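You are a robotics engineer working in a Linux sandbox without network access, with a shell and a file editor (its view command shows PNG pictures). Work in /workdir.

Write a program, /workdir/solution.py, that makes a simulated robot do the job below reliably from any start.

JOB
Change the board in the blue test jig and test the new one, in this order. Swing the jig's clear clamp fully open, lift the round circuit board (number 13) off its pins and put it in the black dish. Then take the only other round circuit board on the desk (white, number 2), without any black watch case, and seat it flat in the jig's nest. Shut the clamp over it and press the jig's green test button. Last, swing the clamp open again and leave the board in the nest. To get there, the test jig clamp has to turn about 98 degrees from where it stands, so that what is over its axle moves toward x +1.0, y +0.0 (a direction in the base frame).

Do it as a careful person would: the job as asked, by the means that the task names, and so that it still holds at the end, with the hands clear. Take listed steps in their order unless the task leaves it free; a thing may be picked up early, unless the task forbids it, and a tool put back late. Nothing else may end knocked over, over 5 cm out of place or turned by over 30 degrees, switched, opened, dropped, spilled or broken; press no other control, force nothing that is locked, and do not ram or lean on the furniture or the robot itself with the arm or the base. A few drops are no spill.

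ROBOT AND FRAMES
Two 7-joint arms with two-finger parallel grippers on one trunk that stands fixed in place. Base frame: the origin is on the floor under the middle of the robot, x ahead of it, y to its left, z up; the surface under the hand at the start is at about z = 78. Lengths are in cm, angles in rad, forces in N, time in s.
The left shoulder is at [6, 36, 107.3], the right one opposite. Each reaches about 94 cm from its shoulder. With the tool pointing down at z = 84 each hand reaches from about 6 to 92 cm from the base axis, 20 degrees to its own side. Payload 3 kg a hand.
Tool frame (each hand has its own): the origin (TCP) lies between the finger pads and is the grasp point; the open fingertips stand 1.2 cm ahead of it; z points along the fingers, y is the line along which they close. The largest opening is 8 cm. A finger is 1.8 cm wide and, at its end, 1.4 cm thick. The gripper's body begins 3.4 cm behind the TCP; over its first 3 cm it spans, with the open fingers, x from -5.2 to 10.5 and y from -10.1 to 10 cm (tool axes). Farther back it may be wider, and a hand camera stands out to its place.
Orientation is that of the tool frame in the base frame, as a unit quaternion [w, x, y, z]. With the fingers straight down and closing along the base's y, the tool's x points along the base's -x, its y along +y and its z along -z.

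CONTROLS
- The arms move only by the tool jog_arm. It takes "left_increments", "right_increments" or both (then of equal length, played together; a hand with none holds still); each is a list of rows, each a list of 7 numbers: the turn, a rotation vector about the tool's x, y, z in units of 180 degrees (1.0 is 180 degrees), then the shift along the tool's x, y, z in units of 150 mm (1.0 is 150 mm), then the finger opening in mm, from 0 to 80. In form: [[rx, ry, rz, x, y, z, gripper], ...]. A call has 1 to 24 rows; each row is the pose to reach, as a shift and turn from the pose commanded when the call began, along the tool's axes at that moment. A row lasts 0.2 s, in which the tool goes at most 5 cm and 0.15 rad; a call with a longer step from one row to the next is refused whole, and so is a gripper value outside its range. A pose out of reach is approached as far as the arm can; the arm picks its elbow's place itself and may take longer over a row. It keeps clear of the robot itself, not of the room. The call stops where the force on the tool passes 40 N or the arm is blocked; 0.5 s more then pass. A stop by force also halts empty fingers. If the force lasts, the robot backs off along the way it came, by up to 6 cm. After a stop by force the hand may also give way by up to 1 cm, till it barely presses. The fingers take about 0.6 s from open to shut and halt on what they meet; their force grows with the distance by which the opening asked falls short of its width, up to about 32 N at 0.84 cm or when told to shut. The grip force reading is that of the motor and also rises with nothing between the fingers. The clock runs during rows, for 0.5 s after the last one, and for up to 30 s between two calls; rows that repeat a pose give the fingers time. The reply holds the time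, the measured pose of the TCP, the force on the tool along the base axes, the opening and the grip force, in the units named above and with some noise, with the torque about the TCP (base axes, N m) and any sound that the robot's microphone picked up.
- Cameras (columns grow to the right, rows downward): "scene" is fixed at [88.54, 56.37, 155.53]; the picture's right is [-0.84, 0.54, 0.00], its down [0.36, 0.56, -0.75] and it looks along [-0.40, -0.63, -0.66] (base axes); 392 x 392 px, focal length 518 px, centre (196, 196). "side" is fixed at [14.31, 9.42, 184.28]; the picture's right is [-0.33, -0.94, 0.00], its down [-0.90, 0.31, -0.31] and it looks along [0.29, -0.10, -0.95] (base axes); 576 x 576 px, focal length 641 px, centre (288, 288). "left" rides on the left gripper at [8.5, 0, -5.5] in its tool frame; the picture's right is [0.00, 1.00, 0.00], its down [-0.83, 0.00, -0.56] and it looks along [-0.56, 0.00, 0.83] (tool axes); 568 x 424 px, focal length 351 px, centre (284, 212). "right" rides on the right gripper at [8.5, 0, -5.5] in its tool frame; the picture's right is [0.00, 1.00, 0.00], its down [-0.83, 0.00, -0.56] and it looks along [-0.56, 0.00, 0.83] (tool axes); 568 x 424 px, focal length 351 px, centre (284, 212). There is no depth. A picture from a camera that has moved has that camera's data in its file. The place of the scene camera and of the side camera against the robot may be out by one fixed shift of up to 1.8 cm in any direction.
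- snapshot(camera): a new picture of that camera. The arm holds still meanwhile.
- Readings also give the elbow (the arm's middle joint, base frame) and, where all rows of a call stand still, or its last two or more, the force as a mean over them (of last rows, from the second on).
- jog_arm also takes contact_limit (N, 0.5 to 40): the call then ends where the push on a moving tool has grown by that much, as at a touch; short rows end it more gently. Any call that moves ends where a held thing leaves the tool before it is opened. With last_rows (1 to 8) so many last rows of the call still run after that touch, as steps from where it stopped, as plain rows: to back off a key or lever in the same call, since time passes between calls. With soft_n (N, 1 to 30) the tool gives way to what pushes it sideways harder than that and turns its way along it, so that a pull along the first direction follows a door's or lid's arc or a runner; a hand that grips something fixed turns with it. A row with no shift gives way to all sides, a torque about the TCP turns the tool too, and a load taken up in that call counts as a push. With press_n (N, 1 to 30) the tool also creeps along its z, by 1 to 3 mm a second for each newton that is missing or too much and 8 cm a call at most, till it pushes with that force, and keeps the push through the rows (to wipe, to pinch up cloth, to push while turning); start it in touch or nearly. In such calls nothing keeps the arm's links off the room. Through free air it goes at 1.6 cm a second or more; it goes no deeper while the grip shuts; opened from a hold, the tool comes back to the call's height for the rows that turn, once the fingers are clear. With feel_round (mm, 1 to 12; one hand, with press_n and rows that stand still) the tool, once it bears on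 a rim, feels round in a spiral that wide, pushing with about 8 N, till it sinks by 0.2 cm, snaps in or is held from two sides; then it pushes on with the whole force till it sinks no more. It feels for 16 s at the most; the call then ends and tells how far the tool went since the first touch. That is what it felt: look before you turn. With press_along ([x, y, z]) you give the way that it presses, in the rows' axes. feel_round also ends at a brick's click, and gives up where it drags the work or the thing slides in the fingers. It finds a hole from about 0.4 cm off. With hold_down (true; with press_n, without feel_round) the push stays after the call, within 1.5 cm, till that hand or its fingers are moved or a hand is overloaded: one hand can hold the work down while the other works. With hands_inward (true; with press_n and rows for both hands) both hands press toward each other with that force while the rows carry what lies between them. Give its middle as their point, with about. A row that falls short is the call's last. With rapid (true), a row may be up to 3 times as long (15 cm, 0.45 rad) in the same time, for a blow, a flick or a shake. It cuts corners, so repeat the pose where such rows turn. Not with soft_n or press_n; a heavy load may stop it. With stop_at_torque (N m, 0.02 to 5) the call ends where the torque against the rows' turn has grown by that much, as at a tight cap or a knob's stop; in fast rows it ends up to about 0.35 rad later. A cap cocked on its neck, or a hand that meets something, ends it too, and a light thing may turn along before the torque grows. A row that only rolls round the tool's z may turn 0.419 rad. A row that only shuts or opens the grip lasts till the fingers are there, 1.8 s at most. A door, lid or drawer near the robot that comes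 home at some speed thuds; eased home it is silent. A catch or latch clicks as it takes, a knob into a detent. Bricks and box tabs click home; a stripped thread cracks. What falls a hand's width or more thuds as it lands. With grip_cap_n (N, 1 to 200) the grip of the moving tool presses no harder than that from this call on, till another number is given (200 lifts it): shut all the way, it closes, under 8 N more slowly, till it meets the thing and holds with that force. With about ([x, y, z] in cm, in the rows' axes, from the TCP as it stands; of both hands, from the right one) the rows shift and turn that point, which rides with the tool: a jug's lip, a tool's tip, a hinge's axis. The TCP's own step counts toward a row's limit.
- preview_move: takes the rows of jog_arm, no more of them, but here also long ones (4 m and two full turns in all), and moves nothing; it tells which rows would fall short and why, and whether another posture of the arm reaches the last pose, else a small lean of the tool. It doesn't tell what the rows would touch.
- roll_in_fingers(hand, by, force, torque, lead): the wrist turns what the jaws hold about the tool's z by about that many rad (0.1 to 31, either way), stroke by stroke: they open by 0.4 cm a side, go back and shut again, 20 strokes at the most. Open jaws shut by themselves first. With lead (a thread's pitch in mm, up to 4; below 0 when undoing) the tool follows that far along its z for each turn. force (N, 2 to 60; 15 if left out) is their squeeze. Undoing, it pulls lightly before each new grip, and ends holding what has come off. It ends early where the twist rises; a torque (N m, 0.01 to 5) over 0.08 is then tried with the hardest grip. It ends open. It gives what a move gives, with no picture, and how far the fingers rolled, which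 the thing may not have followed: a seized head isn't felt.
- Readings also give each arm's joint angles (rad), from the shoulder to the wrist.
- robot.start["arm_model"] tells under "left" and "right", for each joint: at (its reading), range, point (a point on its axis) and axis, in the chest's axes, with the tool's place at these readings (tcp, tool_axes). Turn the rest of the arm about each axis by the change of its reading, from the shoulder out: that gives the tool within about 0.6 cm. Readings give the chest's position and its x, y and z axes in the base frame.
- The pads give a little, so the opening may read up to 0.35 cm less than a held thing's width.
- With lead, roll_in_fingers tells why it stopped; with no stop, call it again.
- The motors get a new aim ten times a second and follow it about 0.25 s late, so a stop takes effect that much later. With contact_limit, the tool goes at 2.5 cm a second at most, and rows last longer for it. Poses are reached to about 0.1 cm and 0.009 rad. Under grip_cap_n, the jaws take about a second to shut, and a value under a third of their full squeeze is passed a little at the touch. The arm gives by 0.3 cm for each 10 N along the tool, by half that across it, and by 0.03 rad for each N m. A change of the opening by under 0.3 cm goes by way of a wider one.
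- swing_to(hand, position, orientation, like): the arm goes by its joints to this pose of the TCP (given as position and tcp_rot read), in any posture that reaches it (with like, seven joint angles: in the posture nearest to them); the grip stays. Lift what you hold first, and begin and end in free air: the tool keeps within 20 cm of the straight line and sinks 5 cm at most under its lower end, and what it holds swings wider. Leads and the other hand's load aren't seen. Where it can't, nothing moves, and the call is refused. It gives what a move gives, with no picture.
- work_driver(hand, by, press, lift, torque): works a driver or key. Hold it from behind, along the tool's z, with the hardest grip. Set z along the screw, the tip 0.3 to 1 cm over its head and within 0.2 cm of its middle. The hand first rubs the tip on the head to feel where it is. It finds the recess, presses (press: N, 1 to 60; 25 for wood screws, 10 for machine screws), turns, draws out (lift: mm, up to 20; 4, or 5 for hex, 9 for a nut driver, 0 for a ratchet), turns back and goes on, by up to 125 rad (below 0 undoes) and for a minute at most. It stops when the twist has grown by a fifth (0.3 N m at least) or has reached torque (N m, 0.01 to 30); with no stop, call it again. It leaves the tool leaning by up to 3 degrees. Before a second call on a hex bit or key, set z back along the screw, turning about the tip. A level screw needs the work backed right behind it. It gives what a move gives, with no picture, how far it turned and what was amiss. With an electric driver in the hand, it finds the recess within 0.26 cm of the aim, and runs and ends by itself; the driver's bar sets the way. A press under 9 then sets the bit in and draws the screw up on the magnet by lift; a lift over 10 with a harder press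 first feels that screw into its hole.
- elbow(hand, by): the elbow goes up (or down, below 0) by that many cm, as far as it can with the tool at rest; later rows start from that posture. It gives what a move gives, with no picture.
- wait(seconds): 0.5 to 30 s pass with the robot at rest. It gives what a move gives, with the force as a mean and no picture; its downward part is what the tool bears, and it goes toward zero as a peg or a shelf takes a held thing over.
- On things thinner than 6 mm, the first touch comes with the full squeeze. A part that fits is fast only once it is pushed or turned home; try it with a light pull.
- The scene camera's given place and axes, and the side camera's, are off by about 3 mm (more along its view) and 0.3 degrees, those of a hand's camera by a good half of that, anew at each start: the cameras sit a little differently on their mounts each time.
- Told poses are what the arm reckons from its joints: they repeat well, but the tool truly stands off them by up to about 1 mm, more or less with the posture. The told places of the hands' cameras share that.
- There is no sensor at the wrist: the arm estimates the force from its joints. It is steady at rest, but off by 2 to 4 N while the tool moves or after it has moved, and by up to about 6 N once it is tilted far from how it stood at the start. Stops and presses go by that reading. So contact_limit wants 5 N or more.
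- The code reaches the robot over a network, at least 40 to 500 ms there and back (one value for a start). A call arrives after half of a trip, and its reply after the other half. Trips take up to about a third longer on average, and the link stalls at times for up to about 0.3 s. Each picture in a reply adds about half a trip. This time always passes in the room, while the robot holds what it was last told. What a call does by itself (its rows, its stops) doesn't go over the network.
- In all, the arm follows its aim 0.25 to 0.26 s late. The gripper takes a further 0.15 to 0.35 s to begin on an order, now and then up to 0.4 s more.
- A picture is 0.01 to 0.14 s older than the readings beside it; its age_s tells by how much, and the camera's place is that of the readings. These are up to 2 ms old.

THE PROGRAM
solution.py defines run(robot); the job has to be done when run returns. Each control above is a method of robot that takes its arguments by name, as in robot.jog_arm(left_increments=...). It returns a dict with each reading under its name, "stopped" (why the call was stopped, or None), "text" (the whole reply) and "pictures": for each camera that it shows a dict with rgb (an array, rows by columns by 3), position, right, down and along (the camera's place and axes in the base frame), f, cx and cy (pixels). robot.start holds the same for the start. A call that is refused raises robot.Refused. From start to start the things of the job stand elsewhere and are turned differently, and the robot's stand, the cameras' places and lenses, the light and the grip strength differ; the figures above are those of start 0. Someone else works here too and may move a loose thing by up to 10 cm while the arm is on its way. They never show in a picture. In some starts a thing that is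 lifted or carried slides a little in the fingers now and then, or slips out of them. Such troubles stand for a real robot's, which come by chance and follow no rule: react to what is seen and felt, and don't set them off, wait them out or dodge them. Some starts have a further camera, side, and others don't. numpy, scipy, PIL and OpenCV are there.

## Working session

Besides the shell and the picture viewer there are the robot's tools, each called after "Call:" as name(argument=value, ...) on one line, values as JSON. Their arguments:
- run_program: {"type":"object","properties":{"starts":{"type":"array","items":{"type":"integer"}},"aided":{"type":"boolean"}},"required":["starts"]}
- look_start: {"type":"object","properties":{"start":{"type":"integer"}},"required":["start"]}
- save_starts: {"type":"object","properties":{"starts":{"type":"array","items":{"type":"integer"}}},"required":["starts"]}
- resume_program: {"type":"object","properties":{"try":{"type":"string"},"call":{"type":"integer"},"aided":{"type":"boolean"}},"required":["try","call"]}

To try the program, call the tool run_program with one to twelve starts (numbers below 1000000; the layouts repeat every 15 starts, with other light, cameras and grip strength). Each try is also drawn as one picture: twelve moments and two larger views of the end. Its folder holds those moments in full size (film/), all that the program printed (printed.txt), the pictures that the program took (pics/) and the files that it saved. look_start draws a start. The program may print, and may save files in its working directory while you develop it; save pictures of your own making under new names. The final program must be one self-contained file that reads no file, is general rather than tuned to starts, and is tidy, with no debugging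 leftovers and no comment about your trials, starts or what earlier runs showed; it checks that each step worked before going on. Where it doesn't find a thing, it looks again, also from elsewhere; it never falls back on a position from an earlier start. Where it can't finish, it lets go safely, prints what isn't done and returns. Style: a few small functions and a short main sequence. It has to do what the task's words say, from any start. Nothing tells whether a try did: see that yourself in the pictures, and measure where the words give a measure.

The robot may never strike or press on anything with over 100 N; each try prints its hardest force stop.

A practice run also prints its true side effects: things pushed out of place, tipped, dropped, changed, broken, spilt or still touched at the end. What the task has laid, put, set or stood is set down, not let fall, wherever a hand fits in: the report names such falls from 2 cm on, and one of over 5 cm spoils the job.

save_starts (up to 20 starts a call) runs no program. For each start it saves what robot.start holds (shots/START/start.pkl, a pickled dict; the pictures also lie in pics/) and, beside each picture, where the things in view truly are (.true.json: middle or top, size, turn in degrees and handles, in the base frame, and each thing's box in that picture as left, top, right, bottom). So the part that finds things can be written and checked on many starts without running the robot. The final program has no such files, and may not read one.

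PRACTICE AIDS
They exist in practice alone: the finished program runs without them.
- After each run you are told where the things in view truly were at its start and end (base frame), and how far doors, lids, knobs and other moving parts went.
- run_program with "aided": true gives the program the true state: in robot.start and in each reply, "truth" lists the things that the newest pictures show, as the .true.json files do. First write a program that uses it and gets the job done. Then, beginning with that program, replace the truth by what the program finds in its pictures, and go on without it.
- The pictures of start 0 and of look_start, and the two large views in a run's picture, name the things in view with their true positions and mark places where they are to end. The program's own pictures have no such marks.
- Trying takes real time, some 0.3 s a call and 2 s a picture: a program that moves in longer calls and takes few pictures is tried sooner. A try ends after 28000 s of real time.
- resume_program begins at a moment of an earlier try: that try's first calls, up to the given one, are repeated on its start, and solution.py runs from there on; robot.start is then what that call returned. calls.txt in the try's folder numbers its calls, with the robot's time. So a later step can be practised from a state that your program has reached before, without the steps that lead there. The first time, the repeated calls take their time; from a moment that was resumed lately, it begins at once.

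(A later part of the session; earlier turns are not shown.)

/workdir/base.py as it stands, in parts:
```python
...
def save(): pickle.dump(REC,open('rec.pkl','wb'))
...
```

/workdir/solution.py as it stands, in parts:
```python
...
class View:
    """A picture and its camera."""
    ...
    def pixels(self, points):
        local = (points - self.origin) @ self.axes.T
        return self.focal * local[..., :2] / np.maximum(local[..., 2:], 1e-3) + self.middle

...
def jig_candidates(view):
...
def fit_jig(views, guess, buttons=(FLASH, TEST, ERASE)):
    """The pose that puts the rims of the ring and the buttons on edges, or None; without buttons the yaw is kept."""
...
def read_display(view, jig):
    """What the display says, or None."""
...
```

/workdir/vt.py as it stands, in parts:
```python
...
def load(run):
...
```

Call:
run_program(starts=[64,65,66,67,68,1001,20417,333338,777790,912358])

```text
start 64: the program ran to its end; ended at 390 s after 176 calls; force stops 0; side effects: none; picture: runs/050_start64/film.png
truly, at the start (base frame, cm): test jig clamp middle [66.7, 16.5, 83.7], turned to 0.0 degrees (shut 0.0, open 100.0); circuit board middle [66.7, 16.5, 82.5], turned -90.0 degrees; parts dish middle [26.1, -13.3, 79.2], turned -78.0 degrees; circuit board middle [74.6, -15.7, 79.5], turned -90.0 degrees; test jig nest top [66.7, 16.5, 82.0], turned -90.0 degrees; test jig test button middle [58.4, 13.5, 82.1], slid to -0.0 (shut 0.0, open 0.2); lamp head middle [87.3, -31.3, 115.4], turned to -0.0 degrees (shut 0.0, open 80.0); wristwatch middle [67.1, -15.2, 80.2], turned -90.0 degrees; charger power switch middle [53.7, 44.9, 81.7], slid to 0.0 (shut 0.0, open 1.2); charger middle [56.5, 36.5, 79.7], turned -90.0 degrees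; first part of the stud strap middle [68.2, -11.7, 79.6], turned to -0.3 degrees (shut -40.0, open 40.0); first part of the holed strap middle [69.4, -17.8, 79.6], turned to 0.3 degrees (shut -40.0, open 40.0); second part of the holed strap middle [71.4, -16.8, 79.2], turned to 0.4 degrees (shut -40.0, open 40.0); second part of the stud strap middle [70.2, -10.5, 79.1], turned to -0.1 degrees (shut -40.0, open 40.0); test jig flash button middle [58.4, 17.9, 82.1], slid to -0.0 (shut 0.0, open 0.2); third part of the holed strap middle [72.6, -14.7, 79.0], turned to 0.1 degrees (shut -40.0, open 40.0)
truly, at the end (base frame, cm): test jig clamp middle [71.2, 16.4, 87.1], turned to 100.0 degrees (shut 0.0, open 100.0); circuit board middle [26.4, -13.2, 78.8], turned -89.0 degrees; parts dish middle [26.1, -13.3, 79.2], turned -78.0 degrees; circuit board middle [66.8, 16.4, 82.5], turned -41.0 degrees; test jig nest top [66.9, 16.5, 82.0], turned -90.0 degrees; test jig test button middle [58.5, 13.5, 82.1], slid to -0.0 (shut 0.0, open 0.2); charger middle [56.5, 36.5, 79.7], turned -90.0 degrees; top gift box lid middle [73.2, -44.5, 94.5], turned to -0.0 degrees (shut 0.0, open 150.0); top gift box middle [73.4, -44.6, 91.8], turned -96.0 degrees; build list middle [56.0, -25.7, 78.0], its own corners [[51.8, -14.5, 78.0], [48.9, -35.3, 78.0], [60.3, -36.9, 78.0], [63.2, -16.1, 78.0]], 100% lying open; middle gift box lid middle [73.6, -44.1, 89.0], turned to -0.0 degrees (shut 0.0, open 150.0); test jig flash button middle [58.6, 17.9, 82.1], slid to -0.0 (shut 0.0, open 0.2); test jig power switch middle [54.6, 12.9, 82.7], slid to 1.2 (shut 0.0, open 1.2); middle gift box middle [73.8, -44.1, 86.3], turned -94.0 degrees; twin-tip probe middle [68.0, 39.9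, 78.6], turned -90.0 degrees; bottom gift box lid middle [73.1, -43.9, 83.4], turned to -0.0 degrees (shut 0.0, open 150.0)
truly, parts that move: test jig clamp turns from 0 (shut) to 100 (open) degrees: 0 at the start, 0 to 100 on the way, 100 at the end; test jig test button slides from 0 (shut) to 2 (open) mm: -0 at the start, -0 to 2 on the way, -0 at the end; lamp head turns from 0 (shut) to 80 (open) degrees: -0 at the start, -0 to -0 on the way, -0 at the end; charger power switch slides from 0 (shut) to 12 (open) mm: 0 at the start, 0 to 0 on the way, 0 at the end; first part of the stud strap turns from -40 (shut) to 40 (open) degrees: -0.3 at the start, -0.3 to -0.3 on the way, -0.3 at the end; first part of the holed strap turns from -40 (shut) to 40 (open) degrees: 0.3 at the start, 0.3 to 0.3 on the way, 0.3 at the end; second part of the holed strap turns from -40 (shut) to 40 (open) degrees: 0.4 at the start, 0.4 to 0.4 on the way, 0.4 at the end; second part of the stud strap turns from -40 (shut) to 40 (open) degrees: -0.1 at the start, -0.1 to -0.1 on the way, -0.1 at the end

start 65: the program ran to its end; ended at 439 s after 202 calls; force stops 0; side effects: none; picture: runs/050_start65/film.png
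truly, at the start (base frame, cm): test jig clamp middle [66.7, 16.5, 83.7], turned to 0.0 degrees (shut 0.0, open 100.0); circuit board middle [66.7, 16.5, 82.5], turned -90.0 degrees; parts dish middle [32.1, -3.7, 79.2], turned 106.0 degrees; circuit board middle [74.6, -15.7, 79.5], turned -90.0 degrees; test jig nest top [66.7, 16.5, 82.0], turned -90.0 degrees; test jig test button middle [58.4, 13.5, 82.1], slid to -0.0 (shut 0.0, open 0.2); lamp head middle [87.3, -31.3, 115.4], turned to -0.0 degrees (shut 0.0, open 80.0); charger power switch middle [53.7, 44.9, 81.7], slid to 0.0 (shut 0.0, open 1.2); charger middle [56.5, 36.5, 79.7], turned -90.0 degrees; top gift box lid middle [73.2, -44.5, 94.5], turned to -0.0 degrees (shut 0.0, open 150.0); twin-tip probe middle [68.0, 39.9, 78.6], turned -90.0 degrees; wristwatch middle [67.1, -15.2, 80.2], turned -90.0 degrees; top gift box middle [73.4, -44.6, 91.8], turned -96.0 degrees; first part of the holed strap middle [69.4, -17.8, 79.6], turned to 0.3 degrees (shut -40.0, open 40.0); test jig flash button middle [58.4, 17.9, 82.1], slid to -0.0 (shut 0.0, open 0.2); second part of the holed strap middle [71.4, -16.8, 79.2], turned to 0.4 degrees (shut -40.0, open 40.0)
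truly, at the end (base frame, cm): test jig clamp middle [70.9, 17.0, 87.1], turned to 100.0 degrees (shut 0.0, open 100.0); circuit board middle [32.2, -3.6, 78.8], turned -89.0 degrees; parts dish middle [32.1, -3.7, 79.2], turned 106.0 degrees; circuit board middle [66.6, 16.9, 82.5], turned -39.0 degrees; test jig nest top [66.6, 16.8, 82.0], turned -89.0 degrees; test jig test button middle [58.4, 13.6, 82.1], slid to -0.0 (shut 0.0, open 0.2); charger middle [56.5, 36.5, 79.7], turned -90.0 degrees; top gift box lid middle [73.2, -44.5, 94.5], turned to -0.0 degrees (shut 0.0, open 150.0); top gift box middle [73.4, -44.6, 91.8], turned -96.0 degrees; build list middle [56.0, -25.7, 78.0], its own corners [[51.8, -14.5, 78.0], [48.9, -35.3, 78.0], [60.3, -36.9, 78.0], [63.2, -16.1, 78.0]], 100% lying open; middle gift box lid middle [73.6, -44.1, 89.0], turned to -0.0 degrees (shut 0.0, open 150.0); test jig flash button middle [58.3, 18.0, 82.1], slid to -0.0 (shut 0.0, open 0.2); test jig power switch middle [54.5, 12.9, 82.7], slid to 1.2 (shut 0.0, open 1.2); middle gift box middle [73.8, -44.1, 86.3], turned -94.0 degrees; twin-tip probe middle [68.0, 39.9, 78.6], turned -90.0 degrees; bottom gift box lid middle [73.1, -43.9, 83.4], turned to -0.0 degrees (shut 0.0, open 150.0)
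truly, parts that move: test jig clamp turns from 0 (shut) to 100 (open) degrees: 0 at the start, 0 to 100 on the way, 100 at the end; test jig test button slides from 0 (shut) to 2 (open) mm: -0 at the start, -0 to 2 on the way, -0 at the end; lamp head turns from 0 (shut) to 80 (open) degrees: -0 at the start, -0 to -0 on the way, -0 at the end; charger power switch slides from 0 (shut) to 12 (open) mm: 0 at the start, 0 to 0 on the way, 0 at the end; top gift box lid turns from 0 (shut) to 150 (open) degrees: -0 at the start, -0 to -0 on the way, -0 at the end; first part of the holed strap turns from -40 (shut) to 40 (open) degrees: 0.3 at the start, 0.3 to 0.3 on the way, 0.3 at the end; test jig flash button slides from 0 (shut) to 2 (open) mm: -0 at the start, -0 to -0 on the way, -0 at the end; second part of the holed strap turns from -40 (shut) to 40 (open) degrees: 0.4 at the start, 0.4 to 0.4 on the way, 0.4 at the end

start 66: the program ran to its end; ended at 298 s after 140 calls; force stops 0; side effects: none; picture: runs/050_start66/film.png
truly, at the start (base frame, cm): test jig clamp middle [66.7, 11.5, 83.7], turned to 0.0 degrees (shut 0.0, open 100.0); circuit board middle [66.7, 11.5, 82.5], turned -90.0 degrees; parts dish middle [28.3, 1.9, 79.2], turned -88.0 degrees; circuit board middle [74.6, -20.7, 79.5], turned -90.0 degrees; test jig nest top [66.7, 11.5, 82.0], turned -90.0 degrees; test jig test button middle [58.4, 8.5, 82.1], slid to -0.0 (shut 0.0, open 0.2); wristwatch middle [67.1, -20.2, 80.2], turned -90.0 degrees; first part of the stud strap middle [68.2, -16.7, 79.6], turned to -0.3 degrees (shut -40.0, open 40.0); charger middle [56.5, 31.5, 79.7], turned -90.0 degrees; charger power switch middle [53.7, 39.9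, 81.7], slid to 0.0 (shut 0.0, open 1.2); second part of the stud strap middle [70.2, -15.5, 79.1], turned to -0.1 degrees (shut -40.0, open 40.0); first part of the holed strap middle [69.4, -22.8, 79.6], turned to 0.3 degrees (shut -40.0, open 40.0); second part of the holed strap middle [71.4, -21.8, 79.2], turned to 0.4 degrees (shut -40.0, open 40.0); third part of the stud strap middle [72.5, -15.5, 78.9], turned to 0.1 degrees (shut -40.0, open 40.0); last part of the holed strap middle [73.1, -17.1, 79.0], turned to -0.0 degrees (shut -40.0, open 40.0); third part of the holed strap middle [72.6, -19.7, 79.0], turned to 0.1 degrees (shut -40.0, open 40.0)
truly, at the end (base frame, cm): test jig clamp middle [71.0, 11.7, 87.1], turned to 100.0 degrees (shut 0.0, open 100.0); circuit board middle [28.1, 1.8, 78.8], turned -89.0 degrees; parts dish middle [28.3, 1.9, 79.2], turned -88.0 degrees; circuit board middle [66.7, 11.6, 82.5], turned -40.0 degrees; test jig nest top [66.7, 11.6, 82.0], turned -90.0 degrees; test jig test button middle [58.4, 8.6, 82.1], slid to -0.0 (shut 0.0, open 0.2); charger power switch middle [53.7, 39.9, 81.7], slid to 0.0 (shut 0.0, open 1.2); charger middle [56.5, 31.5, 79.7], turned -90.0 degrees; build list middle [56.0, -30.7, 78.0], its own corners [[51.8, -19.5, 78.0], [48.9, -40.3, 78.0], [60.3, -41.9, 78.0], [63.2, -21.1, 78.0]], 100% lying open; top gift box lid middle [73.2, -49.5, 94.5], turned to -0.0 degrees (shut 0.0, open 150.0); top gift box middle [73.4, -49.6, 91.8], turned -96.0 degrees; middle gift box lid middle [73.6, -49.1, 89.0], turned to -0.0 degrees (shut 0.0, open 150.0); twin-tip probe middle [68.0, 34.9, 78.6], turned -90.0 degrees; test jig flash button middle [58.4, 13.0, 82.1], slid to -0.0 (shut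 0.0, open 0.2); middle gift box middle [73.8, -49.1, 86.3], turned -94.0 degrees; wristwatch middle [67.1, -20.2, 80.2], turned -90.0 degrees
truly, parts that move: test jig clamp turns from 0 (shut) to 100 (open) degrees: 0 at the start, 0 to 100 on the way, 100 at the end; test jig test button slides from 0 (shut) to 2 (open) mm: -0 at the start, -0 to 2 on the way, -0 at the end; first part of the stud strap turns from -40 (shut) to 40 (open) degrees: -0.3 at the start, -0.3 to -0.3 on the way, -0.3 at the end; charger power switch slides from 0 (shut) to 12 (open) mm: 0 at the start, 0 to 0 on the way, 0 at the end; second part of the stud strap turns from -40 (shut) to 40 (open) degrees: -0.1 at the start, -0.1 to -0.1 on the way, -0.1 at the end; first part of the holed strap turns from -40 (shut) to 40 (open) degrees: 0.3 at the start, 0.3 to 0.3 on the way, 0.3 at the end; second part of the holed strap turns from -40 (shut) to 40 (open) degrees: 0.4 at the start, 0.4 to 0.4 on the way, 0.4 at the end; third part of the stud strap turns from -40 (shut) to 40 (open) degrees: 0.1 at the start, 0.1 to 0.1 on the way, 0.1 at the end

start 67: the program ran to its end; ended at 326 s after 165 calls; force stops 0; side effects: none; picture: runs/050_start67/film.png
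truly, at the start (base frame, cm): test jig clamp middle [66.7, 11.5, 83.7], turned to 0.0 degrees (shut 0.0, open 100.0); circuit board middle [66.7, 11.5, 82.5], turned -90.0 degrees; parts dish middle [42.0, 19.2, 79.2], turned 65.0 degrees; circuit board middle [74.6, -20.7, 79.5], turned -90.0 degrees; test jig nest top [66.7, 11.5, 82.0], turned -90.0 degrees; test jig test button middle [58.4, 8.5, 82.1], slid to -0.0 (shut 0.0, open 0.2); charger power switch middle [53.7, 39.9, 81.7], slid to 0.0 (shut 0.0, open 1.2); charger middle [56.5, 31.5, 79.7], turned -90.0 degrees; wristwatch middle [67.1, -20.2, 80.2], turned -90.0 degrees; first part of the stud strap middle [68.2, -16.7, 79.6], turned to -0.3 degrees (shut -40.0, open 40.0); twin-tip probe middle [68.0, 34.9, 78.6], turned -90.0 degrees; test jig flash button middle [58.4, 12.9, 82.1], slid to -0.0 (shut 0.0, open 0.2); first part of the holed strap middle [69.4, -22.8, 79.6], turned to 0.3 degrees (shut -40.0, open 40.0); second part of the stud strap middle [70.2, -15.5, 79.1], turned to -0.1 degrees (shut -40.0, open 40.0); test jig erase button middle [58.4, 4.1, 82.1], slid to -0.0 (shut 0.0, open 0.2); build list middle [56.0, -30.7, 78.0], its own corners [[51.8, -19.5, 78.0], [48.9, -40.3, 78.0], [60.3, -41.9, 78.0], [63.2, -21.1, 78.0]], 100% lying open
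truly, at the end (base frame, cm): test jig clamp middle [70.8, 11.6, 87.1], turned to 100.0 degrees (shut 0.0, open 100.0); circuit board middle [42.2, 19.2, 78.8], turned -89.0 degrees; parts dish middle [42.0, 19.2, 79.2], turned 65.0 degrees; circuit board middle [66.5, 11.5, 82.5], turned -39.0 degrees; test jig nest top [66.5, 11.6, 82.0], turned -89.0 degrees; test jig test button middle [58.2, 8.5, 82.1], slid to -0.0 (shut 0.0, open 0.2); charger power switch middle [53.7, 39.9, 81.7], slid to 0.0 (shut 0.0, open 1.2); charger middle [56.5, 31.5, 79.7], turned -90.0 degrees; build list middle [56.0, -30.7, 78.0], its own corners [[51.8, -19.5, 78.0], [48.9, -40.3, 78.0], [60.3, -41.9, 78.0], [63.2, -21.1, 78.0]], 100% lying open; top gift box lid middle [73.2, -49.5, 94.5], turned to -0.0 degrees (shut 0.0, open 150.0); top gift box middle [73.4, -49.6, 91.8], turned -96.0 degrees; twin-tip probe middle [68.0, 34.9, 78.6], turned -90.0 degrees; test jig flash button middle [58.2, 12.9, 82.1], slid to -0.0 (shut 0.0, open 0.2); middle gift box middle [73.8, -49.1, 86.3], turned -94.0 degrees; wristwatch middle [67.1, -20.2, 80.2], turned -90.0 degrees; bottom gift box lid middle [73.1, -48.9, 83.4], turned to -0.0 degrees (shut 0.0, open 150.0)
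truly, parts that move: test jig clamp turns from 0 (shut) to 100 (open) degrees: 0 at the start, 0 to 100 on the way, 100 at the end; test jig test button slides from 0 (shut) to 2 (open) mm: -0 at the start, -0 to 2 on the way, -0 at the end; charger power switch slides from 0 (shut) to 12 (open) mm: 0 at the start, 0 to 0 on the way, 0 at the end; first part of the stud strap turns from -40 (shut) to 40 (open) degrees: -0.3 at the start, -0.3 to -0.3 on the way, -0.3 at the end; test jig flash button slides from 0 (shut) to 2 (open) mm: -0 at the start, -0 to -0 on the way, -0 at the end; first part of the holed strap turns from -40 (shut) to 40 (open) degrees: 0.3 at the start, 0.3 to 0.7 on the way, 0.7 at the end; second part of the stud strap turns from -40 (shut) to 40 (open) degrees: -0.1 at the start, -0.1 to -0.1 on the way, -0.1 at the end; test jig erase button slides from 0 (shut) to 2 (open) mm: -0 at the start, -0 to -0 on the way, -0 at the end

start 68: the program ran to its end; ended at 361 s after 180 calls; force stops 0; side effects: none; picture: runs/050_start68/film.png
truly, at the start (base frame, cm): test jig clamp middle [66.7, 11.5, 83.7], turned to 0.0 degrees (shut 0.0, open 100.0); circuit board middle [66.7, 11.5, 82.5], turned -90.0 degrees; parts dish middle [35.8, -7.3, 79.2], turned 108.0 degrees; circuit board middle [74.6, -20.7, 79.5], turned -90.0 degrees; test jig nest top [66.7, 11.5, 82.0], turned -90.0 degrees; test jig test button middle [58.4, 8.5, 82.1], slid to -0.0 (shut 0.0, open 0.2); test jig flash button middle [58.4, 12.9, 82.1], slid to -0.0 (shut 0.0, open 0.2); charger middle [56.5, 31.5, 79.7], turned -90.0 degrees; charger power switch middle [53.7, 39.9, 81.7], slid to 0.0 (shut 0.0, open 1.2); test jig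 power switch middle [54.5, 7.9, 82.7], slid to 1.2 (shut 0.0, open 1.2); test jig middle [61.5, 8.5, 80.9], turned -90.0 degrees; twin-tip probe middle [68.0, 34.9, 78.6], turned -90.0 degrees; test jig erase button middle [58.4, 4.1, 82.1], slid to -0.0 (shut 0.0, open 0.2); wristwatch middle [67.1, -20.2, 80.2], turned -90.0 degrees; probe lead middle [73.4, 38.5, 78.7]; build list middle [56.0, -30.7, 78.0], its own corners [[51.8, -19.5, 78.0], [48.9, -40.3, 78.0], [60.3, -41.9, 78.0], [63.2, -21.1, 78.0]], 100% lying open
truly, at the end (base frame, cm): test jig clamp middle [71.1, 11.5, 87.1], turned to 100.0 degrees (shut 0.0, open 100.0); circuit board middle [36.2, -7.2, 78.8], turned -92.0 degrees; parts dish middle [35.8, -7.3, 79.2], turned 108.0 degrees; circuit board middle [66.8, 11.5, 82.5], turned -41.0 degrees; test jig nest top [66.8, 11.5, 82.0], turned -90.0 degrees; test jig test button middle [58.4, 8.5, 82.1], slid to -0.0 (shut 0.0, open 0.2); charger power switch middle [53.7, 39.9, 81.7], slid to 0.0 (shut 0.0, open 1.2); charger middle [56.5, 31.5, 79.7], turned -90.0 degrees; build list middle [56.0, -30.7, 78.0], its own corners [[51.8, -19.5, 78.0], [48.9, -40.3, 78.0], [60.3, -41.9, 78.0], [63.2, -21.1, 78.0]], 100% lying open; top gift box lid middle [73.2, -49.5, 94.5], turned to -0.0 degrees (shut 0.0, open 150.0); top gift box middle [73.4, -49.6, 91.8], turned -96.0 degrees; middle gift box lid middle [73.6, -49.1, 89.0], turned to -0.0 degrees (shut 0.0, open 150.0); twin-tip probe middle [68.0, 34.9, 78.6], turned -90.0 degrees; test jig flash button middle [58.5, 12.9, 82.1], slid to -0.0 (shut 0.0, open 0.2); middle gift box middle [73.8, -49.1, 86.3], turned -94.0 degrees; wristwatch middle [67.1, -20.3, 80.1], turned -91.0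 degrees
truly, parts that move: test jig clamp turns from 0 (shut) to 100 (open) degrees: 0 at the start, 0 to 100 on the way, 100 at the end; test jig test button slides from 0 (shut) to 2 (open) mm: -0 at the start, -0 to 2 on the way, -0 at the end; test jig flash button slides from 0 (shut) to 2 (open) mm: -0 at the start, -0 to -0 on the way, -0 at the end; charger power switch slides from 0 (shut) to 12 (open) mm: 0 at the start, 0 to 0 on the way, 0 at the end; test jig power switch slides from 0 (shut) to 12 (open) mm: 12 at the start, 12 to 12 on the way, 12 at the end; test jig erase button slides from 0 (shut) to 2 (open) mm: -0 at the start, -0 to -0 on the way, -0 at the end; first part of the stud strap turns from -40 (shut) to 40 (open) degrees: -0.3 at the start, -0.3 to 0.1 on the way, 0.1 at the end; first part of the holed strap turns from -40 (shut) to 40 (open) degrees: 0.3 at the start, 0.3 to 1.1 on the way, 1.1 at the end

start 1001: the program ran to its end; ended at 323 s after 144 calls; force stops 0; side effects: none; picture: runs/050_start1001/film.png
truly, at the start (base frame, cm): test jig clamp middle [66.7, 16.5, 83.7], turned to 0.0 degrees (shut 0.0, open 100.0); circuit board middle [66.7, 16.5, 82.5], turned -90.0 degrees; parts dish middle [36.8, -5.6, 79.2], turned -107.0 degrees; circuit board middle [74.6, -15.7, 79.5], turned -90.0 degrees; test jig nest top [66.7, 16.5, 82.0], turned -90.0 degrees; test jig test button middle [58.4, 13.5, 82.1], slid to -0.0 (shut 0.0, open 0.2); wristwatch middle [67.1, -15.2, 80.2], turned -90.0 degrees; first part of the stud strap middle [68.2, -11.7, 79.6], turned to -0.3 degrees (shut -40.0, open 40.0); first part of the holed strap middle [69.4, -17.8, 79.6], turned to 0.3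 degrees (shut -40.0, open 40.0); second part of the holed strap middle [71.4, -16.8, 79.2], turned to 0.4 degrees (shut -40.0, open 40.0); second part of the stud strap middle [70.2, -10.5, 79.1], turned to -0.1 degrees (shut -40.0, open 40.0); test jig flash button middle [58.4, 17.9, 82.1], slid to -0.0 (shut 0.0, open 0.2); third part of the holed strap middle [72.6, -14.7, 79.0], turned to 0.1 degrees (shut -40.0, open 40.0); last part of the holed strap middle [73.1, -12.1, 79.0], turned to -0.0 degrees (shut -40.0, open 40.0); third part of the stud strap middle [72.5, -10.5, 78.9], turned to 0.1 degrees (shut -40.0, open 40.0); charger middle [56.5, 36.5, 79.7], turned -90.0 degrees
truly, at the end (base frame, cm): test jig clamp middle [71.0, 16.6, 87.1], turned to 100.0 degrees (shut 0.0, open 100.0); circuit board middle [37.0, -5.6, 78.8], turned -90.0 degrees; parts dish middle [36.8, -5.6, 79.2], turned -107.0 degrees; circuit board middle [66.7, 16.6, 82.5], turned -40.0 degrees; test jig nest top [66.7, 16.6, 82.0], turned -90.0 degrees; test jig test button middle [58.4, 13.6, 82.1], slid to -0.0 (shut 0.0, open 0.2); charger middle [56.5, 36.5, 79.7], turned -90.0 degrees; top gift box lid middle [73.2, -44.5, 94.5], turned to -0.0 degrees (shut 0.0, open 150.0); top gift box middle [73.4, -44.6, 91.8], turned -96.0 degrees; build list middle [56.0, -25.7, 78.0], its own corners [[51.8, -14.5, 78.0], [48.9, -35.3, 78.0], [60.3, -36.9, 78.0], [63.2, -16.1, 78.0]], 100% lying open; test jig flash button middle [58.4, 18.0, 82.1], slid to -0.0 (shut 0.0, open 0.2); middle gift box lid middle [73.6, -44.1, 89.0], turned to -0.0 degrees (shut 0.0, open 150.0); test jig power switch middle [54.5, 12.9, 82.7], slid to 1.2 (shut 0.0, open 1.2); middle gift box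 middle [73.8, -44.1, 86.3], turned -94.0 degrees; twin-tip probe middle [68.0, 39.9, 78.6], turned -90.0 degrees; bottom gift box lid middle [73.1, -43.9, 83.4], turned to -0.0 degrees (shut 0.0, open 150.0)
truly, parts that move: test jig clamp turns from 0 (shut) to 100 (open) degrees: 0 at the start, 0 to 100 on the way, 100 at the end; test jig test button slides from 0 (shut) to 2 (open) mm: -0 at the start, -0 to 2 on the way, -0 at the end; first part of the stud strap turns from -40 (shut) to 40 (open) degrees: -0.3 at the start, -0.3 to -0.3 on the way, -0.3 at the end; first part of the holed strap turns from -40 (shut) to 40 (open) degrees: 0.3 at the start, 0.3 to 0.3 on the way, 0.3 at the end; second part of the holed strap turns from -40 (shut) to 40 (open) degrees: 0.4 at the start, 0.4 to 0.4 on the way, 0.4 at the end; second part of the stud strap turns from -40 (shut) to 40 (open) degrees: -0.1 at the start, -0.1 to -0.1 on the way, -0.1 at the end; test jig flash button slides from 0 (shut) to 2 (open) mm: -0 at the start, -0 to -0 on the way, -0 at the end; third part of the holed strap turns from -40 (shut) to 40 (open) degrees: 0.1 at the start, 0.1 to 0.1 on the way, 0.1 at the end

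start 20417: the program ran to its end; ended at 314 s after 159 calls; force stops 0; side effects: none; picture: runs/050_start20417/film.png
truly, at the start (base frame, cm): test jig clamp middle [66.7, 16.5, 83.7], turned to 0.0 degrees (shut 0.0, open 100.0); circuit board middle [66.7, 16.5, 82.5], turned -90.0 degrees; parts dish middle [31.1, 1.1, 79.2], turned -106.0 degrees; circuit board middle [74.6, -15.7, 79.5], turned -90.0 degrees; test jig nest top [66.7, 16.5, 82.0], turned -90.0 degrees; test jig test button middle [58.4, 13.5, 82.1], slid to -0.0 (shut 0.0, open 0.2); charger power switch middle [53.7, 44.9, 81.7], slid to 0.0 (shut 0.0, open 1.2); charger middle [56.5, 36.5, 79.7], turned -90.0 degrees; wristwatch middle [67.1, -15.2, 80.2], turned -90.0 degrees; build list middle [56.0, -25.7, 78.0], its own corners [[51.8, -14.5, 78.0], [48.9, -35.3, 78.0], [60.3, -36.9, 78.0], [63.2, -16.1, 78.0]], 100% lying open; first part of the stud strap middle [68.2, -11.7, 79.6], turned to -0.3 degrees (shut -40.0, open 40.0); first part of the holed strap middle [69.4, -17.8, 79.6], turned to 0.3 degrees (shut -40.0, open 40.0); second part of the stud strap middle [70.2, -10.5, 79.1], turned to -0.1 degrees (shut -40.0, open 40.0); test jig flash button middle [58.4, 17.9, 82.1], slid to -0.0 (shut 0.0, open 0.2); second part of the holed strap middle [71.4, -16.8, 79.2], turned to 0.4 degrees (shut -40.0, open 40.0); test jig erase button middle [58.4, 9.1, 82.1], slid to -0.0 (shut 0.0, open 0.2)
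truly, at the end (base frame, cm): test jig clamp middle [71.0, 16.7, 87.1], turned to 100.0 degrees (shut 0.0, open 100.0); circuit board middle [31.4, 1.1, 78.8], turned -90.0 degrees; parts dish middle [31.1, 1.1, 79.2], turned -106.0 degrees; circuit board middle [66.6, 16.6, 82.5], turned -39.0 degrees; test jig nest top [66.6, 16.7, 82.0], turned -89.0 degrees; test jig test button middle [58.4, 13.6, 82.1], slid to -0.0 (shut 0.0, open 0.2); charger power switch middle [53.7, 44.9, 81.7], slid to 0.0 (shut 0.0, open 1.2); charger middle [56.5, 36.5, 79.7], turned -90.0 degrees; top gift box lid middle [73.2, -44.5, 94.5], turned to -0.0 degrees (shut 0.0, open 150.0); top gift box middle [73.4, -44.6, 91.8], turned -96.0 degrees; build list middle [56.0, -25.7, 78.0], its own corners [[51.8, -14.5, 78.0], [48.9, -35.3, 78.0], [60.3, -36.9, 78.0], [63.2, -16.1, 78.0]], 100% lying open; test jig flash button middle [58.3, 18.0, 82.1], slid to -0.0 (shut 0.0, open 0.2); middle gift box lid middle [73.6, -44.1, 89.0], turned to -0.0 degrees (shut 0.0, open 150.0); test jig power switch middle [54.5, 12.9, 82.7], slid to 1.2 (shut 0.0, open 1.2); middle gift box middle [73.8, -44.1, 86.3], turned -94.0 degrees; twin-tip probe middle [68.0, 39.9, 78.6], turned -90.0 degrees
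truly, parts that move: test jig clamp turns from 0 (shut) to 100 (open) degrees: 0 at the start, 0 to 100 on the way, 100 at the end; test jig test button slides from 0 (shut) to 2 (open) mm: -0 at the start, -0 to 2 on the way, -0 at the end; charger power switch slides from 0 (shut) to 12 (open) mm: 0 at the start, 0 to 0 on the way, 0 at the end; first part of the stud strap turns from -40 (shut) to 40 (open) degrees: -0.3 at the start, -0.3 to -0.2 on the way, -0.2 at the end; first part of the holed strap turns from -40 (shut) to 40 (open) degrees: 0.3 at the start, 0.3 to 0.6 on the way, 0.6 at the end; second part of the stud strap turns from -40 (shut) to 40 (open) degrees: -0.1 at the start, -0.1 to -0.1 on the way, -0.1 at the end; test jig flash button slides from 0 (shut) to 2 (open) mm: -0 at the start, -0 to -0 on the way, -0 at the end; second part of the holed strap turns from -40 (shut) to 40 (open) degrees: 0.4 at the start, 0.4 to 1 on the way, 1 at the end

start 333338: the program ran to its end; ended at 297 s after 144 calls; force stops 0; side effects: none; picture: runs/050_start333338/film.png
truly, at the start (base frame, cm): test jig clamp middle [66.7, 11.5, 83.7], turned to 0.0 degrees (shut 0.0, open 100.0); circuit board middle [66.7, 11.5, 82.5], turned -90.0 degrees; parts dish middle [35.8, -7.3, 79.2], turned 108.0 degrees; circuit board middle [74.6, -20.7, 79.5], turned -90.0 degrees; test jig nest top [66.7, 11.5, 82.0], turned -90.0 degrees; test jig test button middle [58.4, 8.5, 82.1], slid to -0.0 (shut 0.0, open 0.2); charger power switch middle [53.7, 39.9, 81.7], slid to 0.0 (shut 0.0, open 1.2); charger middle [56.5, 31.5, 79.7], turned -90.0 degrees; test jig flash button middle [58.4, 12.9, 82.1], slid to -0.0 (shut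 0.0, open 0.2); test jig power switch middle [54.5, 7.9, 82.7], slid to 1.2 (shut 0.0, open 1.2); wristwatch middle [67.1, -20.2, 80.2], turned -90.0 degrees; build list middle [56.0, -30.7, 78.0], its own corners [[51.8, -19.5, 78.0], [48.9, -40.3, 78.0], [60.3, -41.9, 78.0], [63.2, -21.1, 78.0]], 100% lying open; first part of the stud strap middle [68.2, -16.6, 79.6], turned to -0.3 degrees (shut -40.0, open 40.0); first part of the holed strap middle [69.4, -22.7, 79.6], turned to 0.3 degrees (shut -40.0, open 40.0); test jig erase button middle [58.4, 4.1, 82.1], slid to -0.0 (shut 0.0, open 0.2); test jig middle [61.5, 8.5, 80.9], turned -90.0 degrees
truly, at the end (base frame, cm): test jig clamp middle [71.1, 11.9, 87.1], turned to 100.0 degrees (shut 0.0, open 100.0); circuit board middle [35.7, -7.1, 78.8], turned -93.0 degrees; parts dish middle [35.8, -7.3, 79.2], turned 108.0 degrees; circuit board middle [66.7, 11.8, 82.5], turned -37.0 degrees; test jig nest top [66.7, 11.8, 82.0], turned -89.0 degrees; test jig test button middle [58.5, 8.6, 82.1], slid to -0.0 (shut 0.0, open 0.2); charger middle [56.5, 31.5, 79.7], turned -90.0 degrees; build list middle [56.0, -30.7, 78.0], its own corners [[51.8, -19.5, 78.0], [48.9, -40.3, 78.0], [60.3, -41.9, 78.0], [63.2, -21.1, 78.0]], 100% lying open; top gift box lid middle [73.2, -49.5, 94.5], turned to -0.0 degrees (shut 0.0, open 150.0); top gift box middle [73.5, -49.6, 91.8], turned -96.0 degrees; middle gift box lid middle [73.6, -49.1, 89.0], turned to -0.0 degrees (shut 0.0, open 150.0); twin-tip probe middle [68.0, 34.9, 78.6], turned -90.0 degrees; test jig flash button middle [58.4, 13.0, 82.1], slid to -0.0 (shut 0.0, open 0.2); wristwatch middle [67.1, -20.2, 80.2], turned -90.0 degrees; middle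 gift box middle [73.9, -49.1, 86.3], turned -94.0 degrees; bottom gift box lid middle [73.1, -48.9, 83.4], turned to -0.0 degrees (shut 0.0, open 150.0)
truly, parts that move: test jig clamp turns from 0 (shut) to 100 (open) degrees: 0 at the start, 0 to 100 on the way, 100 at the end; test jig test button slides from 0 (shut) to 2 (open) mm: -0 at the start, -0 to 2 on the way, -0 at the end; charger power switch slides from 0 (shut) to 12 (open) mm: 0 at the start, 0 to 0 on the way, 0 at the end; test jig flash button slides from 0 (shut) to 2 (open) mm: -0 at the start, -0 to -0 on the way, -0 at the end; test jig power switch slides from 0 (shut) to 12 (open) mm: 12 at the start, 12 to 12 on the way, 12 at the end; first part of the stud strap turns from -40 (shut) to 40 (open) degrees: -0.3 at the start, -0.3 to -0.3 on the way, -0.3 at the end; first part of the holed strap turns from -40 (shut) to 40 (open) degrees: 0.3 at the start, 0.3 to 0.3 on the way, 0.3 at the end; test jig erase button slides from 0 (shut) to 2 (open) mm: -0 at the start, -0 to -0 on the way, -0 at the end

start 777790: the program ran to its end; ended at 295 s after 142 calls; force stops 0; side effects: none; picture: runs/050_start777790/film.png
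truly, at the start (base frame, cm): test jig clamp middle [66.7, 16.5, 83.7], turned to 0.0 degrees (shut 0.0, open 100.0); circuit board middle [66.7, 16.5, 82.5], turned -90.0 degrees; parts dish middle [35.0, 28.1, 79.2], turned 123.0 degrees; circuit board middle [74.6, -15.7, 79.5], turned -90.0 degrees; test jig nest top [66.7, 16.5, 82.0], turned -90.0 degrees; test jig test button middle [58.4, 13.5, 82.1], slid to -0.0 (shut 0.0, open 0.2); test jig power switch middle [54.5, 12.9, 82.7], slid to 1.2 (shut 0.0, open 1.2); test jig erase button middle [58.4, 9.1, 82.1], slid to -0.0 (shut 0.0, open 0.2); charger power switch middle [53.7, 44.9, 81.7], slid to 0.0 (shut 0.0, open 1.2); charger middle [56.5, 36.5, 79.7], turned -90.0 degrees; test jig flash button middle [58.4, 17.9, 82.1], slid to -0.0 (shut 0.0, open 0.2); test jig middle [61.5, 13.5, 80.9], turned -90.0 degrees; wristwatch middle [67.1, -15.2, 80.2], turned -90.0 degrees; build list middle [56.0, -25.7, 78.0], its own corners [[51.8, -14.5, 78.0], [48.9, -35.3, 78.0], [60.3, -36.9, 78.0], [63.2, -16.1, 78.0]], 100% lying open; first part of the stud strap middle [68.2, -11.6, 79.6], turned to -0.3 degrees (shut -40.0, open 40.0); twin-tip probe middle [68.0, 39.9, 78.6], turned -90.0 degrees
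truly, at the end (base frame, cm): test jig clamp middle [71.0, 16.6, 87.1], turned to 99.9 degrees (shut 0.0, open 100.0); circuit board middle [34.6, 28.0, 78.8], turned -89.0 degrees; parts dish middle [35.0, 28.1, 79.2], turned 123.0 degrees; circuit board middle [66.6, 16.6, 82.5], turned -39.0 degrees; test jig nest top [66.6, 16.6, 82.0], turned -90.0 degrees; test jig test button middle [58.3, 13.6, 82.1], slid to -0.0 (shut 0.0, open 0.2); charger middle [56.5, 36.5, 79.7], turned -90.0 degrees; top gift box lid middle [73.2, -44.5, 94.5], turned to -0.0 degrees (shut 0.0, open 150.0); top gift box middle [73.5, -44.6, 91.8], turned -96.0 degrees; build list middle [56.0, -25.7, 78.0], its own corners [[51.8, -14.5, 78.0], [48.9, -35.3, 78.0], [60.3, -36.9, 78.0], [63.2, -16.1, 78.0]], 100% lying open; test jig flash button middle [58.3, 18.0, 82.1], slid to -0.0 (shut 0.0, open 0.2); middle gift box lid middle [73.6, -44.1, 89.0], turned to -0.0 degrees (shut 0.0, open 150.0); test jig power switch middle [54.5, 13.0, 82.7], slid to 1.2 (shut 0.0, open 1.2); middle gift box middle [73.9, -44.1, 86.3], turned -94.0 degrees; twin-tip probe middle [68.0, 39.9, 78.6], turned -90.0 degrees; bottom gift box lid middle [73.1, -43.9, 83.4], turned to -0.0 degrees (shut 0.0, open 150.0)
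truly, parts that move: test jig clamp turns from 0 (shut) to 100 (open) degrees: 0 at the start, 0 to 100 on the way, 99.9 at the end; test jig test button slides from 0 (shut) to 2 (open) mm: -0 at the start, -0 to 2 on the way, -0 at the end; test jig power switch slides from 0 (shut) to 12 (open) mm: 12 at the start, 12 to 12 on the way, 12 at the end; test jig erase button slides from 0 (shut) to 2 (open) mm: -0 at the start, -0 to -0 on the way, -0 at the end; charger power switch slides from 0 (shut) to 12 (open) mm: 0 at the start, 0 to 0 on the way, 0 at the end; test jig flash button slides from 0 (shut) to 2 (open) mm: -0 at the start, -0 to -0 on the way, -0 at the end; first part of the stud strap turns from -40 (shut) to 40 (open) degrees: -0.3 at the start, -0.3 to -0.2 on the way, -0.2 at the end; top gift box lid turns from 0 (shut) to 150 (open) degrees: -0 at the start, -0 to -0 on the way, -0 at the end

start 912358: the program ran to its end; ended at 296 s after 143 calls; force stops 0; side effects: none; picture: runs/050_start912358/film.png
truly, at the start (base frame, cm): test jig clamp middle [66.7, 11.5, 83.7], turned to 0.0 degrees (shut 0.0, open 100.0); circuit board middle [66.7, 11.5, 82.5], turned -90.0 degrees; parts dish middle [36.5, -1.1, 79.2], turned -23.0 degrees; circuit board middle [74.6, -20.7, 79.5], turned -90.0 degrees; test jig nest top [66.7, 11.5, 82.0], turned -90.0 degrees; test jig test button middle [58.4, 8.5, 82.1], slid to -0.0 (shut 0.0, open 0.2); charger power switch middle [53.7, 39.9, 81.7], slid to 0.0 (shut 0.0, open 1.2); charger middle [56.5, 31.5, 79.7], turned -90.0 degrees; test jig erase button middle [58.4, 4.1, 82.1], slid to -0.0 (shut 0.0, open 0.2); test jig power switch middle [54.5, 7.9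, 82.7], slid to 1.2 (shut 0.0, open 1.2); wristwatch middle [67.1, -20.2, 80.2], turned -90.0 degrees; first part of the stud strap middle [68.2, -16.7, 79.6], turned to -0.3 degrees (shut -40.0, open 40.0); test jig flash button middle [58.4, 12.9, 82.1], slid to -0.0 (shut 0.0, open 0.2); second part of the stud strap middle [70.2, -15.5, 79.1], turned to -0.1 degrees (shut -40.0, open 40.0); first part of the holed strap middle [69.4, -22.8, 79.6], turned to 0.3 degrees (shut -40.0, open 40.0); test jig middle [61.5, 8.5, 80.9], turned -90.0 degrees
truly, at the end (base frame, cm): test jig clamp middle [71.0, 11.8, 87.1], turned to 100.0 degrees (shut 0.0, open 100.0); circuit board middle [36.7, -1.2, 78.8], turned -91.0 degrees; parts dish middle [36.5, -1.1, 79.2], turned -23.0 degrees; circuit board middle [66.6, 11.7, 82.5], turned -41.0 degrees; test jig nest top [66.6, 11.7, 82.0], turned -89.0 degrees; test jig test button middle [58.4, 8.6, 82.1], slid to -0.0 (shut 0.0, open 0.2); charger power switch middle [53.7, 39.9, 81.7], slid to 0.0 (shut 0.0, open 1.2); charger middle [56.5, 31.5, 79.7], turned -90.0 degrees; build list middle [56.0, -30.7, 78.0], its own corners [[51.8, -19.5, 78.0], [48.9, -40.3, 78.0], [60.3, -41.9, 78.0], [63.2, -21.1, 78.0]], 100% lying open; top gift box lid middle [73.2, -49.5, 94.5], turned to -0.0 degrees (shut 0.0, open 150.0); top gift box middle [73.4, -49.6, 91.8], turned -96.0 degrees; middle gift box lid middle [73.6, -49.1, 89.0], turned to -0.0 degrees (shut 0.0, open 150.0); twin-tip probe middle [68.0, 34.9, 78.6], turned -90.0 degrees; test jig flash button middle [58.3, 13.0, 82.1], slid to -0.0 (shut 0.0, open 0.2); middle gift box middle [73.8, -49.1, 86.3], turned -94.0 degrees; wristwatch middle [67.1, -20.2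, 80.2], turned -90.0 degrees
truly, parts that move: test jig clamp turns from 0 (shut) to 100 (open) degrees: 0 at the start, 0 to 100 on the way, 100 at the end; test jig test button slides from 0 (shut) to 2 (open) mm: -0 at the start, -0 to 2 on the way, -0 at the end; charger power switch slides from 0 (shut) to 12 (open) mm: 0 at the start, 0 to 0 on the way, 0 at the end; test jig erase button slides from 0 (shut) to 2 (open) mm: -0 at the start, -0 to -0 on the way, -0 at the end; test jig power switch slides from 0 (shut) to 12 (open) mm: 12 at the start, 12 to 12 on the way, 12 at the end; first part of the stud strap turns from -40 (shut) to 40 (open) degrees: -0.3 at the start, -0.3 to -0.3 on the way, -0.3 at the end; test jig flash button slides from 0 (shut) to 2 (open) mm: -0 at the start, -0 to -0 on the way, -0 at the end; second part of the stud strap turns from -40 (shut) to 40 (open) degrees: -0.1 at the start, -0.1 to -0.1 on the way, -0.1 at the end
```

```bash
cd /workdir && cat > disp.py <<'E'
import glob,json,sys,numpy as np
from PIL import Image
from multiprocessing import Pool
import solution as S
def one(d):
    out=[]
    for f in sorted(glob.glob(d+'/pics/*.png')):
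        n=f.split('/')[-1][:-4]
        tag=n.replace('_left','L').replace('_right','R').replace('_scene','c').replace('_side','s')
        if n.startswith('000'): continue
        if 'left' in n:
            p=json.load(open(f[:-4]+'.json')); p['rgb']=np.array(Image.open(f).convert('RGB'))
            v=S.View(p)
            if abs(np.degrees(np.arcsin(-v.axes[2,2]))-61)<0.6 and 100<v.origin[2]<103:
                c=S.jig_candidates(v)
                j=S.fit_jig([v],c[0]) if c else None
                if j is not None: tag+='<%s>'%S.read_display(v,j)
        out.append(tag)
    return d.split('/')[-1]+': '+' '.join(out)
if __name__=='__main__':
    for l in Pool(4).map(one,sorted(glob.glob('runs/'+sys.argv[1]+'_*'))): print(l)
E
python3 disp.py 050; cat runs/0{48,50}_*/printed.txt | wc -c
```

```text
050_start1001: 004s 005c 007L<READY> 025L<LID OPEN> 028s 029c 031R 035L 039L 043L 058L 070R 072R 077R 081s 082c 085R 090R 093R 098R 114R 127L<LID OPEN> 129L<LID OPEN> 144L<READY> 146L<READY> 156L<FAIL> 160L<FAIL> 174L<LID OPEN>
050_start20417: 003s 004c 006L<READY> 023L<LID OPEN> 025s 026c 028L 031L 035L 039L 054L 064L 067L 072L 077s 078c 081L 086L 091L 095L 100R 105R 109R 113R 128R 141L<LID OPEN> 144L<LID OPEN> 159L<READY> 161L<READY> 171L<FAIL> 174L<FAIL> 189L<LID OPEN>
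050_start333338: 003s 004c 006L<READY> 024L<LID OPEN> 027s 028c 030R 034L 038L 042L 057L 069R 071R 076R 080s 081c 084R 089R 092R 097R 113R 126L<LID OPEN> 128L<LID OPEN> 143L<READY> 145L<READY> 155L 159L<FAIL> 174L<LID OPEN>
050_start64: 004s 005c 007L<READY> 024L<LID OPEN> 027s 028c 030R 034L 038L 042L 057L 069R 072R 077R 082s 083c 086R 091R 094R 099R 115R 130L<NO BOARD> 132L 136L 138L 141L 152L 163L<LID OPEN> 165L<LID OPEN> 179L<READY> 181L<READY> 192L<FAIL> 195L<FAIL> 211L<LID OPEN>
050_start65: 003s 005c 007L<READY> 025L<LID OPEN> 028s 029c 031R 035L 039L 043L 058L 070R 072R 078R 082s 083c 086R 091R 094R 099R 115R 128L<NO BOARD> 130L 133L 136L 139L 150L 160L<NO BOARD> 163L 166L 168L 172L 183L 193L<LID OPEN> 195L<LID OPEN> 209L<READY> 211L<READY> 221L<FAIL> 225L<FAIL> 239L<LID OPEN>
050_start66: 003s 004c 006L<READY> 024L<LID OPEN> 027s 028c 030L 033L 037L 041L 056L 064L 066L 071L 075s 076c 079R 084R 087R 092R 108R 121L<LID OPEN> 124L<LID OPEN> 139L<READY> 141L<READY> 151L<FAIL> 155L<FAIL> 170L<LID OPEN>
050_start67: 003s 004c 006L<READY> 023L<LID OPEN> 025s 026c 028L 031L 035L 039L 053L 061L 063L 067L 071s 072c 075R 080R 083R 088R 104R 117L<NO BOARD> 120L 123L 126L 129L 140L 151L<LID OPEN> 153L<LID OPEN> 168L<READY> 170L<READY> 180L<FAIL> 183L<FAIL> 197L<LID OPEN>
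050_start68: 003s 004c 006L<READY> 023L<LID OPEN> 026s 027c 029R 033L 037L 041L 056L 068R 070R 075R 079s 080c 083R 088R 091R 096R 100R 105R 120R 133L<NO BOARD> 135L 138L 141L 144L 155L 165L<LID OPEN> 167L 182L<READY> 184L<READY> 194L<FAIL> 197L<FAIL> 212L<LID OPEN>
050_start777790: 003s 005c 007L<READY> 025L<LID OPEN> 028s 029c 031L 034L 038L 042L 057L 065L 067L 074L 079s 080c 083R 088R 091R 096R 112R 125L<LID OPEN> 127L<LID OPEN> 143L<READY> 145L<READY> 155L<FAIL> 159L<FAIL> 174L<LID OPEN>
050_start912358: 003s 004c 006L<READY> 024L<LID OPEN> 027s 028c 030R 034L 038L 042L 056L 067R 070R 075R 078s 079c 082R 087R 090R 095R 111R 124L<LID OPEN> 126L<LID OPEN> 141L<READY> 143L<READY> 153L 157L<FAIL> 172L<LID OPEN>
0
```

```bash
cd /workdir && python3 - <<'E'
import glob,json,numpy as np
from PIL import Image, ImageDraw
import solution as S
D={64:('077_right',26.4,-13.2),65:('078_right',32.2,-3.6),66:('071_left',28.1,1.8),67:('067_left',42.2,19.2),68:('075_right',36.2,-7.2),1001:('077_right',37,-5.6),20417:('072_left',31.4,1.1),333338:('076_right',35.7,-7.1),777790:('074_left',34.6,28),912358:('075_right',36.7,-1.2)}
W=Image.new('RGB',(5*260,4*200))
for k,(s,(n,x,y)) in enumerate(D.items()):
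    f=f'runs/050_start{s}/pics/{n}.png'; im=Image.open(f).convert('RGB')
    p=json.load(open(f[:-4]+'.json')); p['rgb']=np.array(im); u,v=S.View(p).pixels(np.array([x,y,79.]))
    a=im.crop((u-104,v-80,u+104,v+80)).resize((260,200),Image.LANCZOS); ImageDraw.Draw(a).text((3,3),str(s),fill='red')
    b=Image.open(sorted(glob.glob(f'runs/050_start{s}/pics/*.png'))[-1]).convert('RGB').crop((170,95,404,275)).rotate(180).resize((260,200),Image.LANCZOS)
    W.paste(a,(260*(k%5),400*(k//5))); W.paste(b,(260*(k%5),400*(k//5)+200))
W.save('m_last.png')
E
cmp solution.py final_v2.py && echo final-in-place; grep -c 'LOG\|pickle\|truth' solution.py
```

```text
final-in-place
0
```

View /workdir/m_last.png

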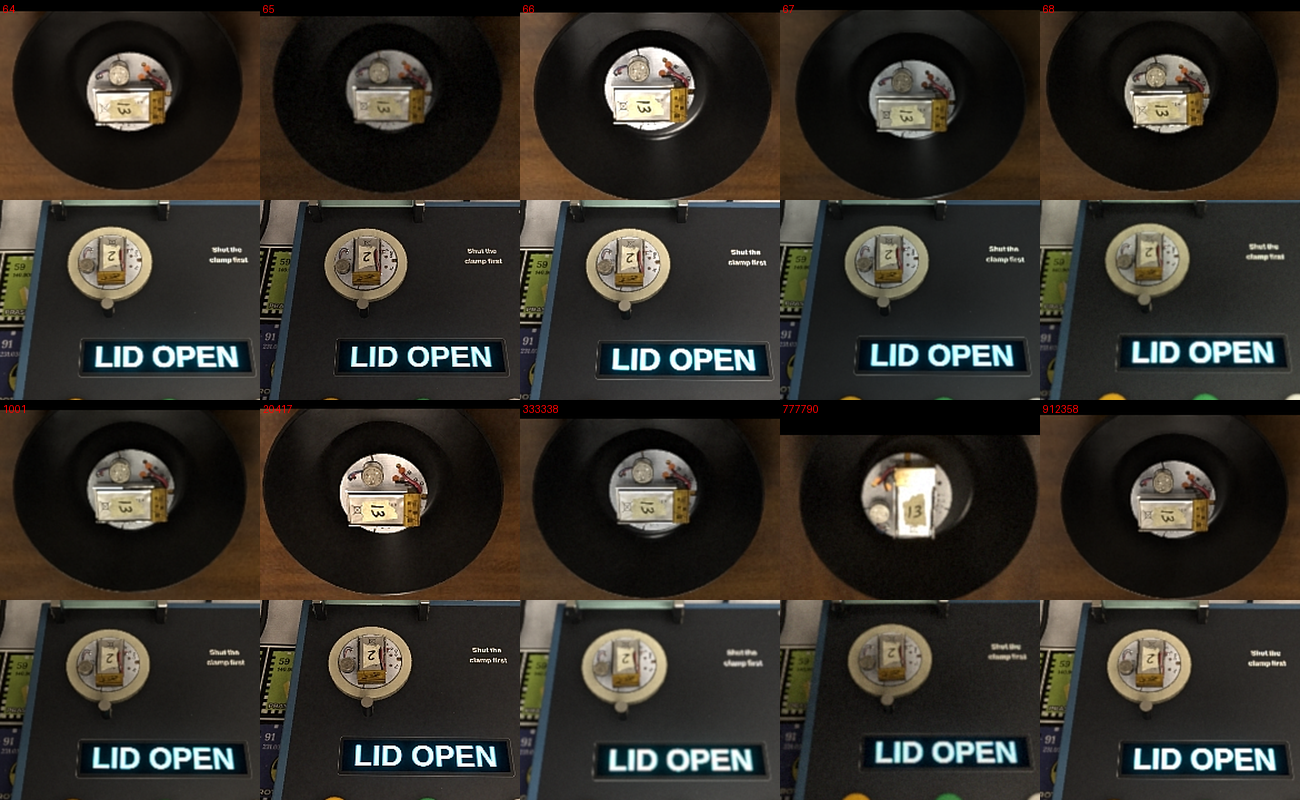

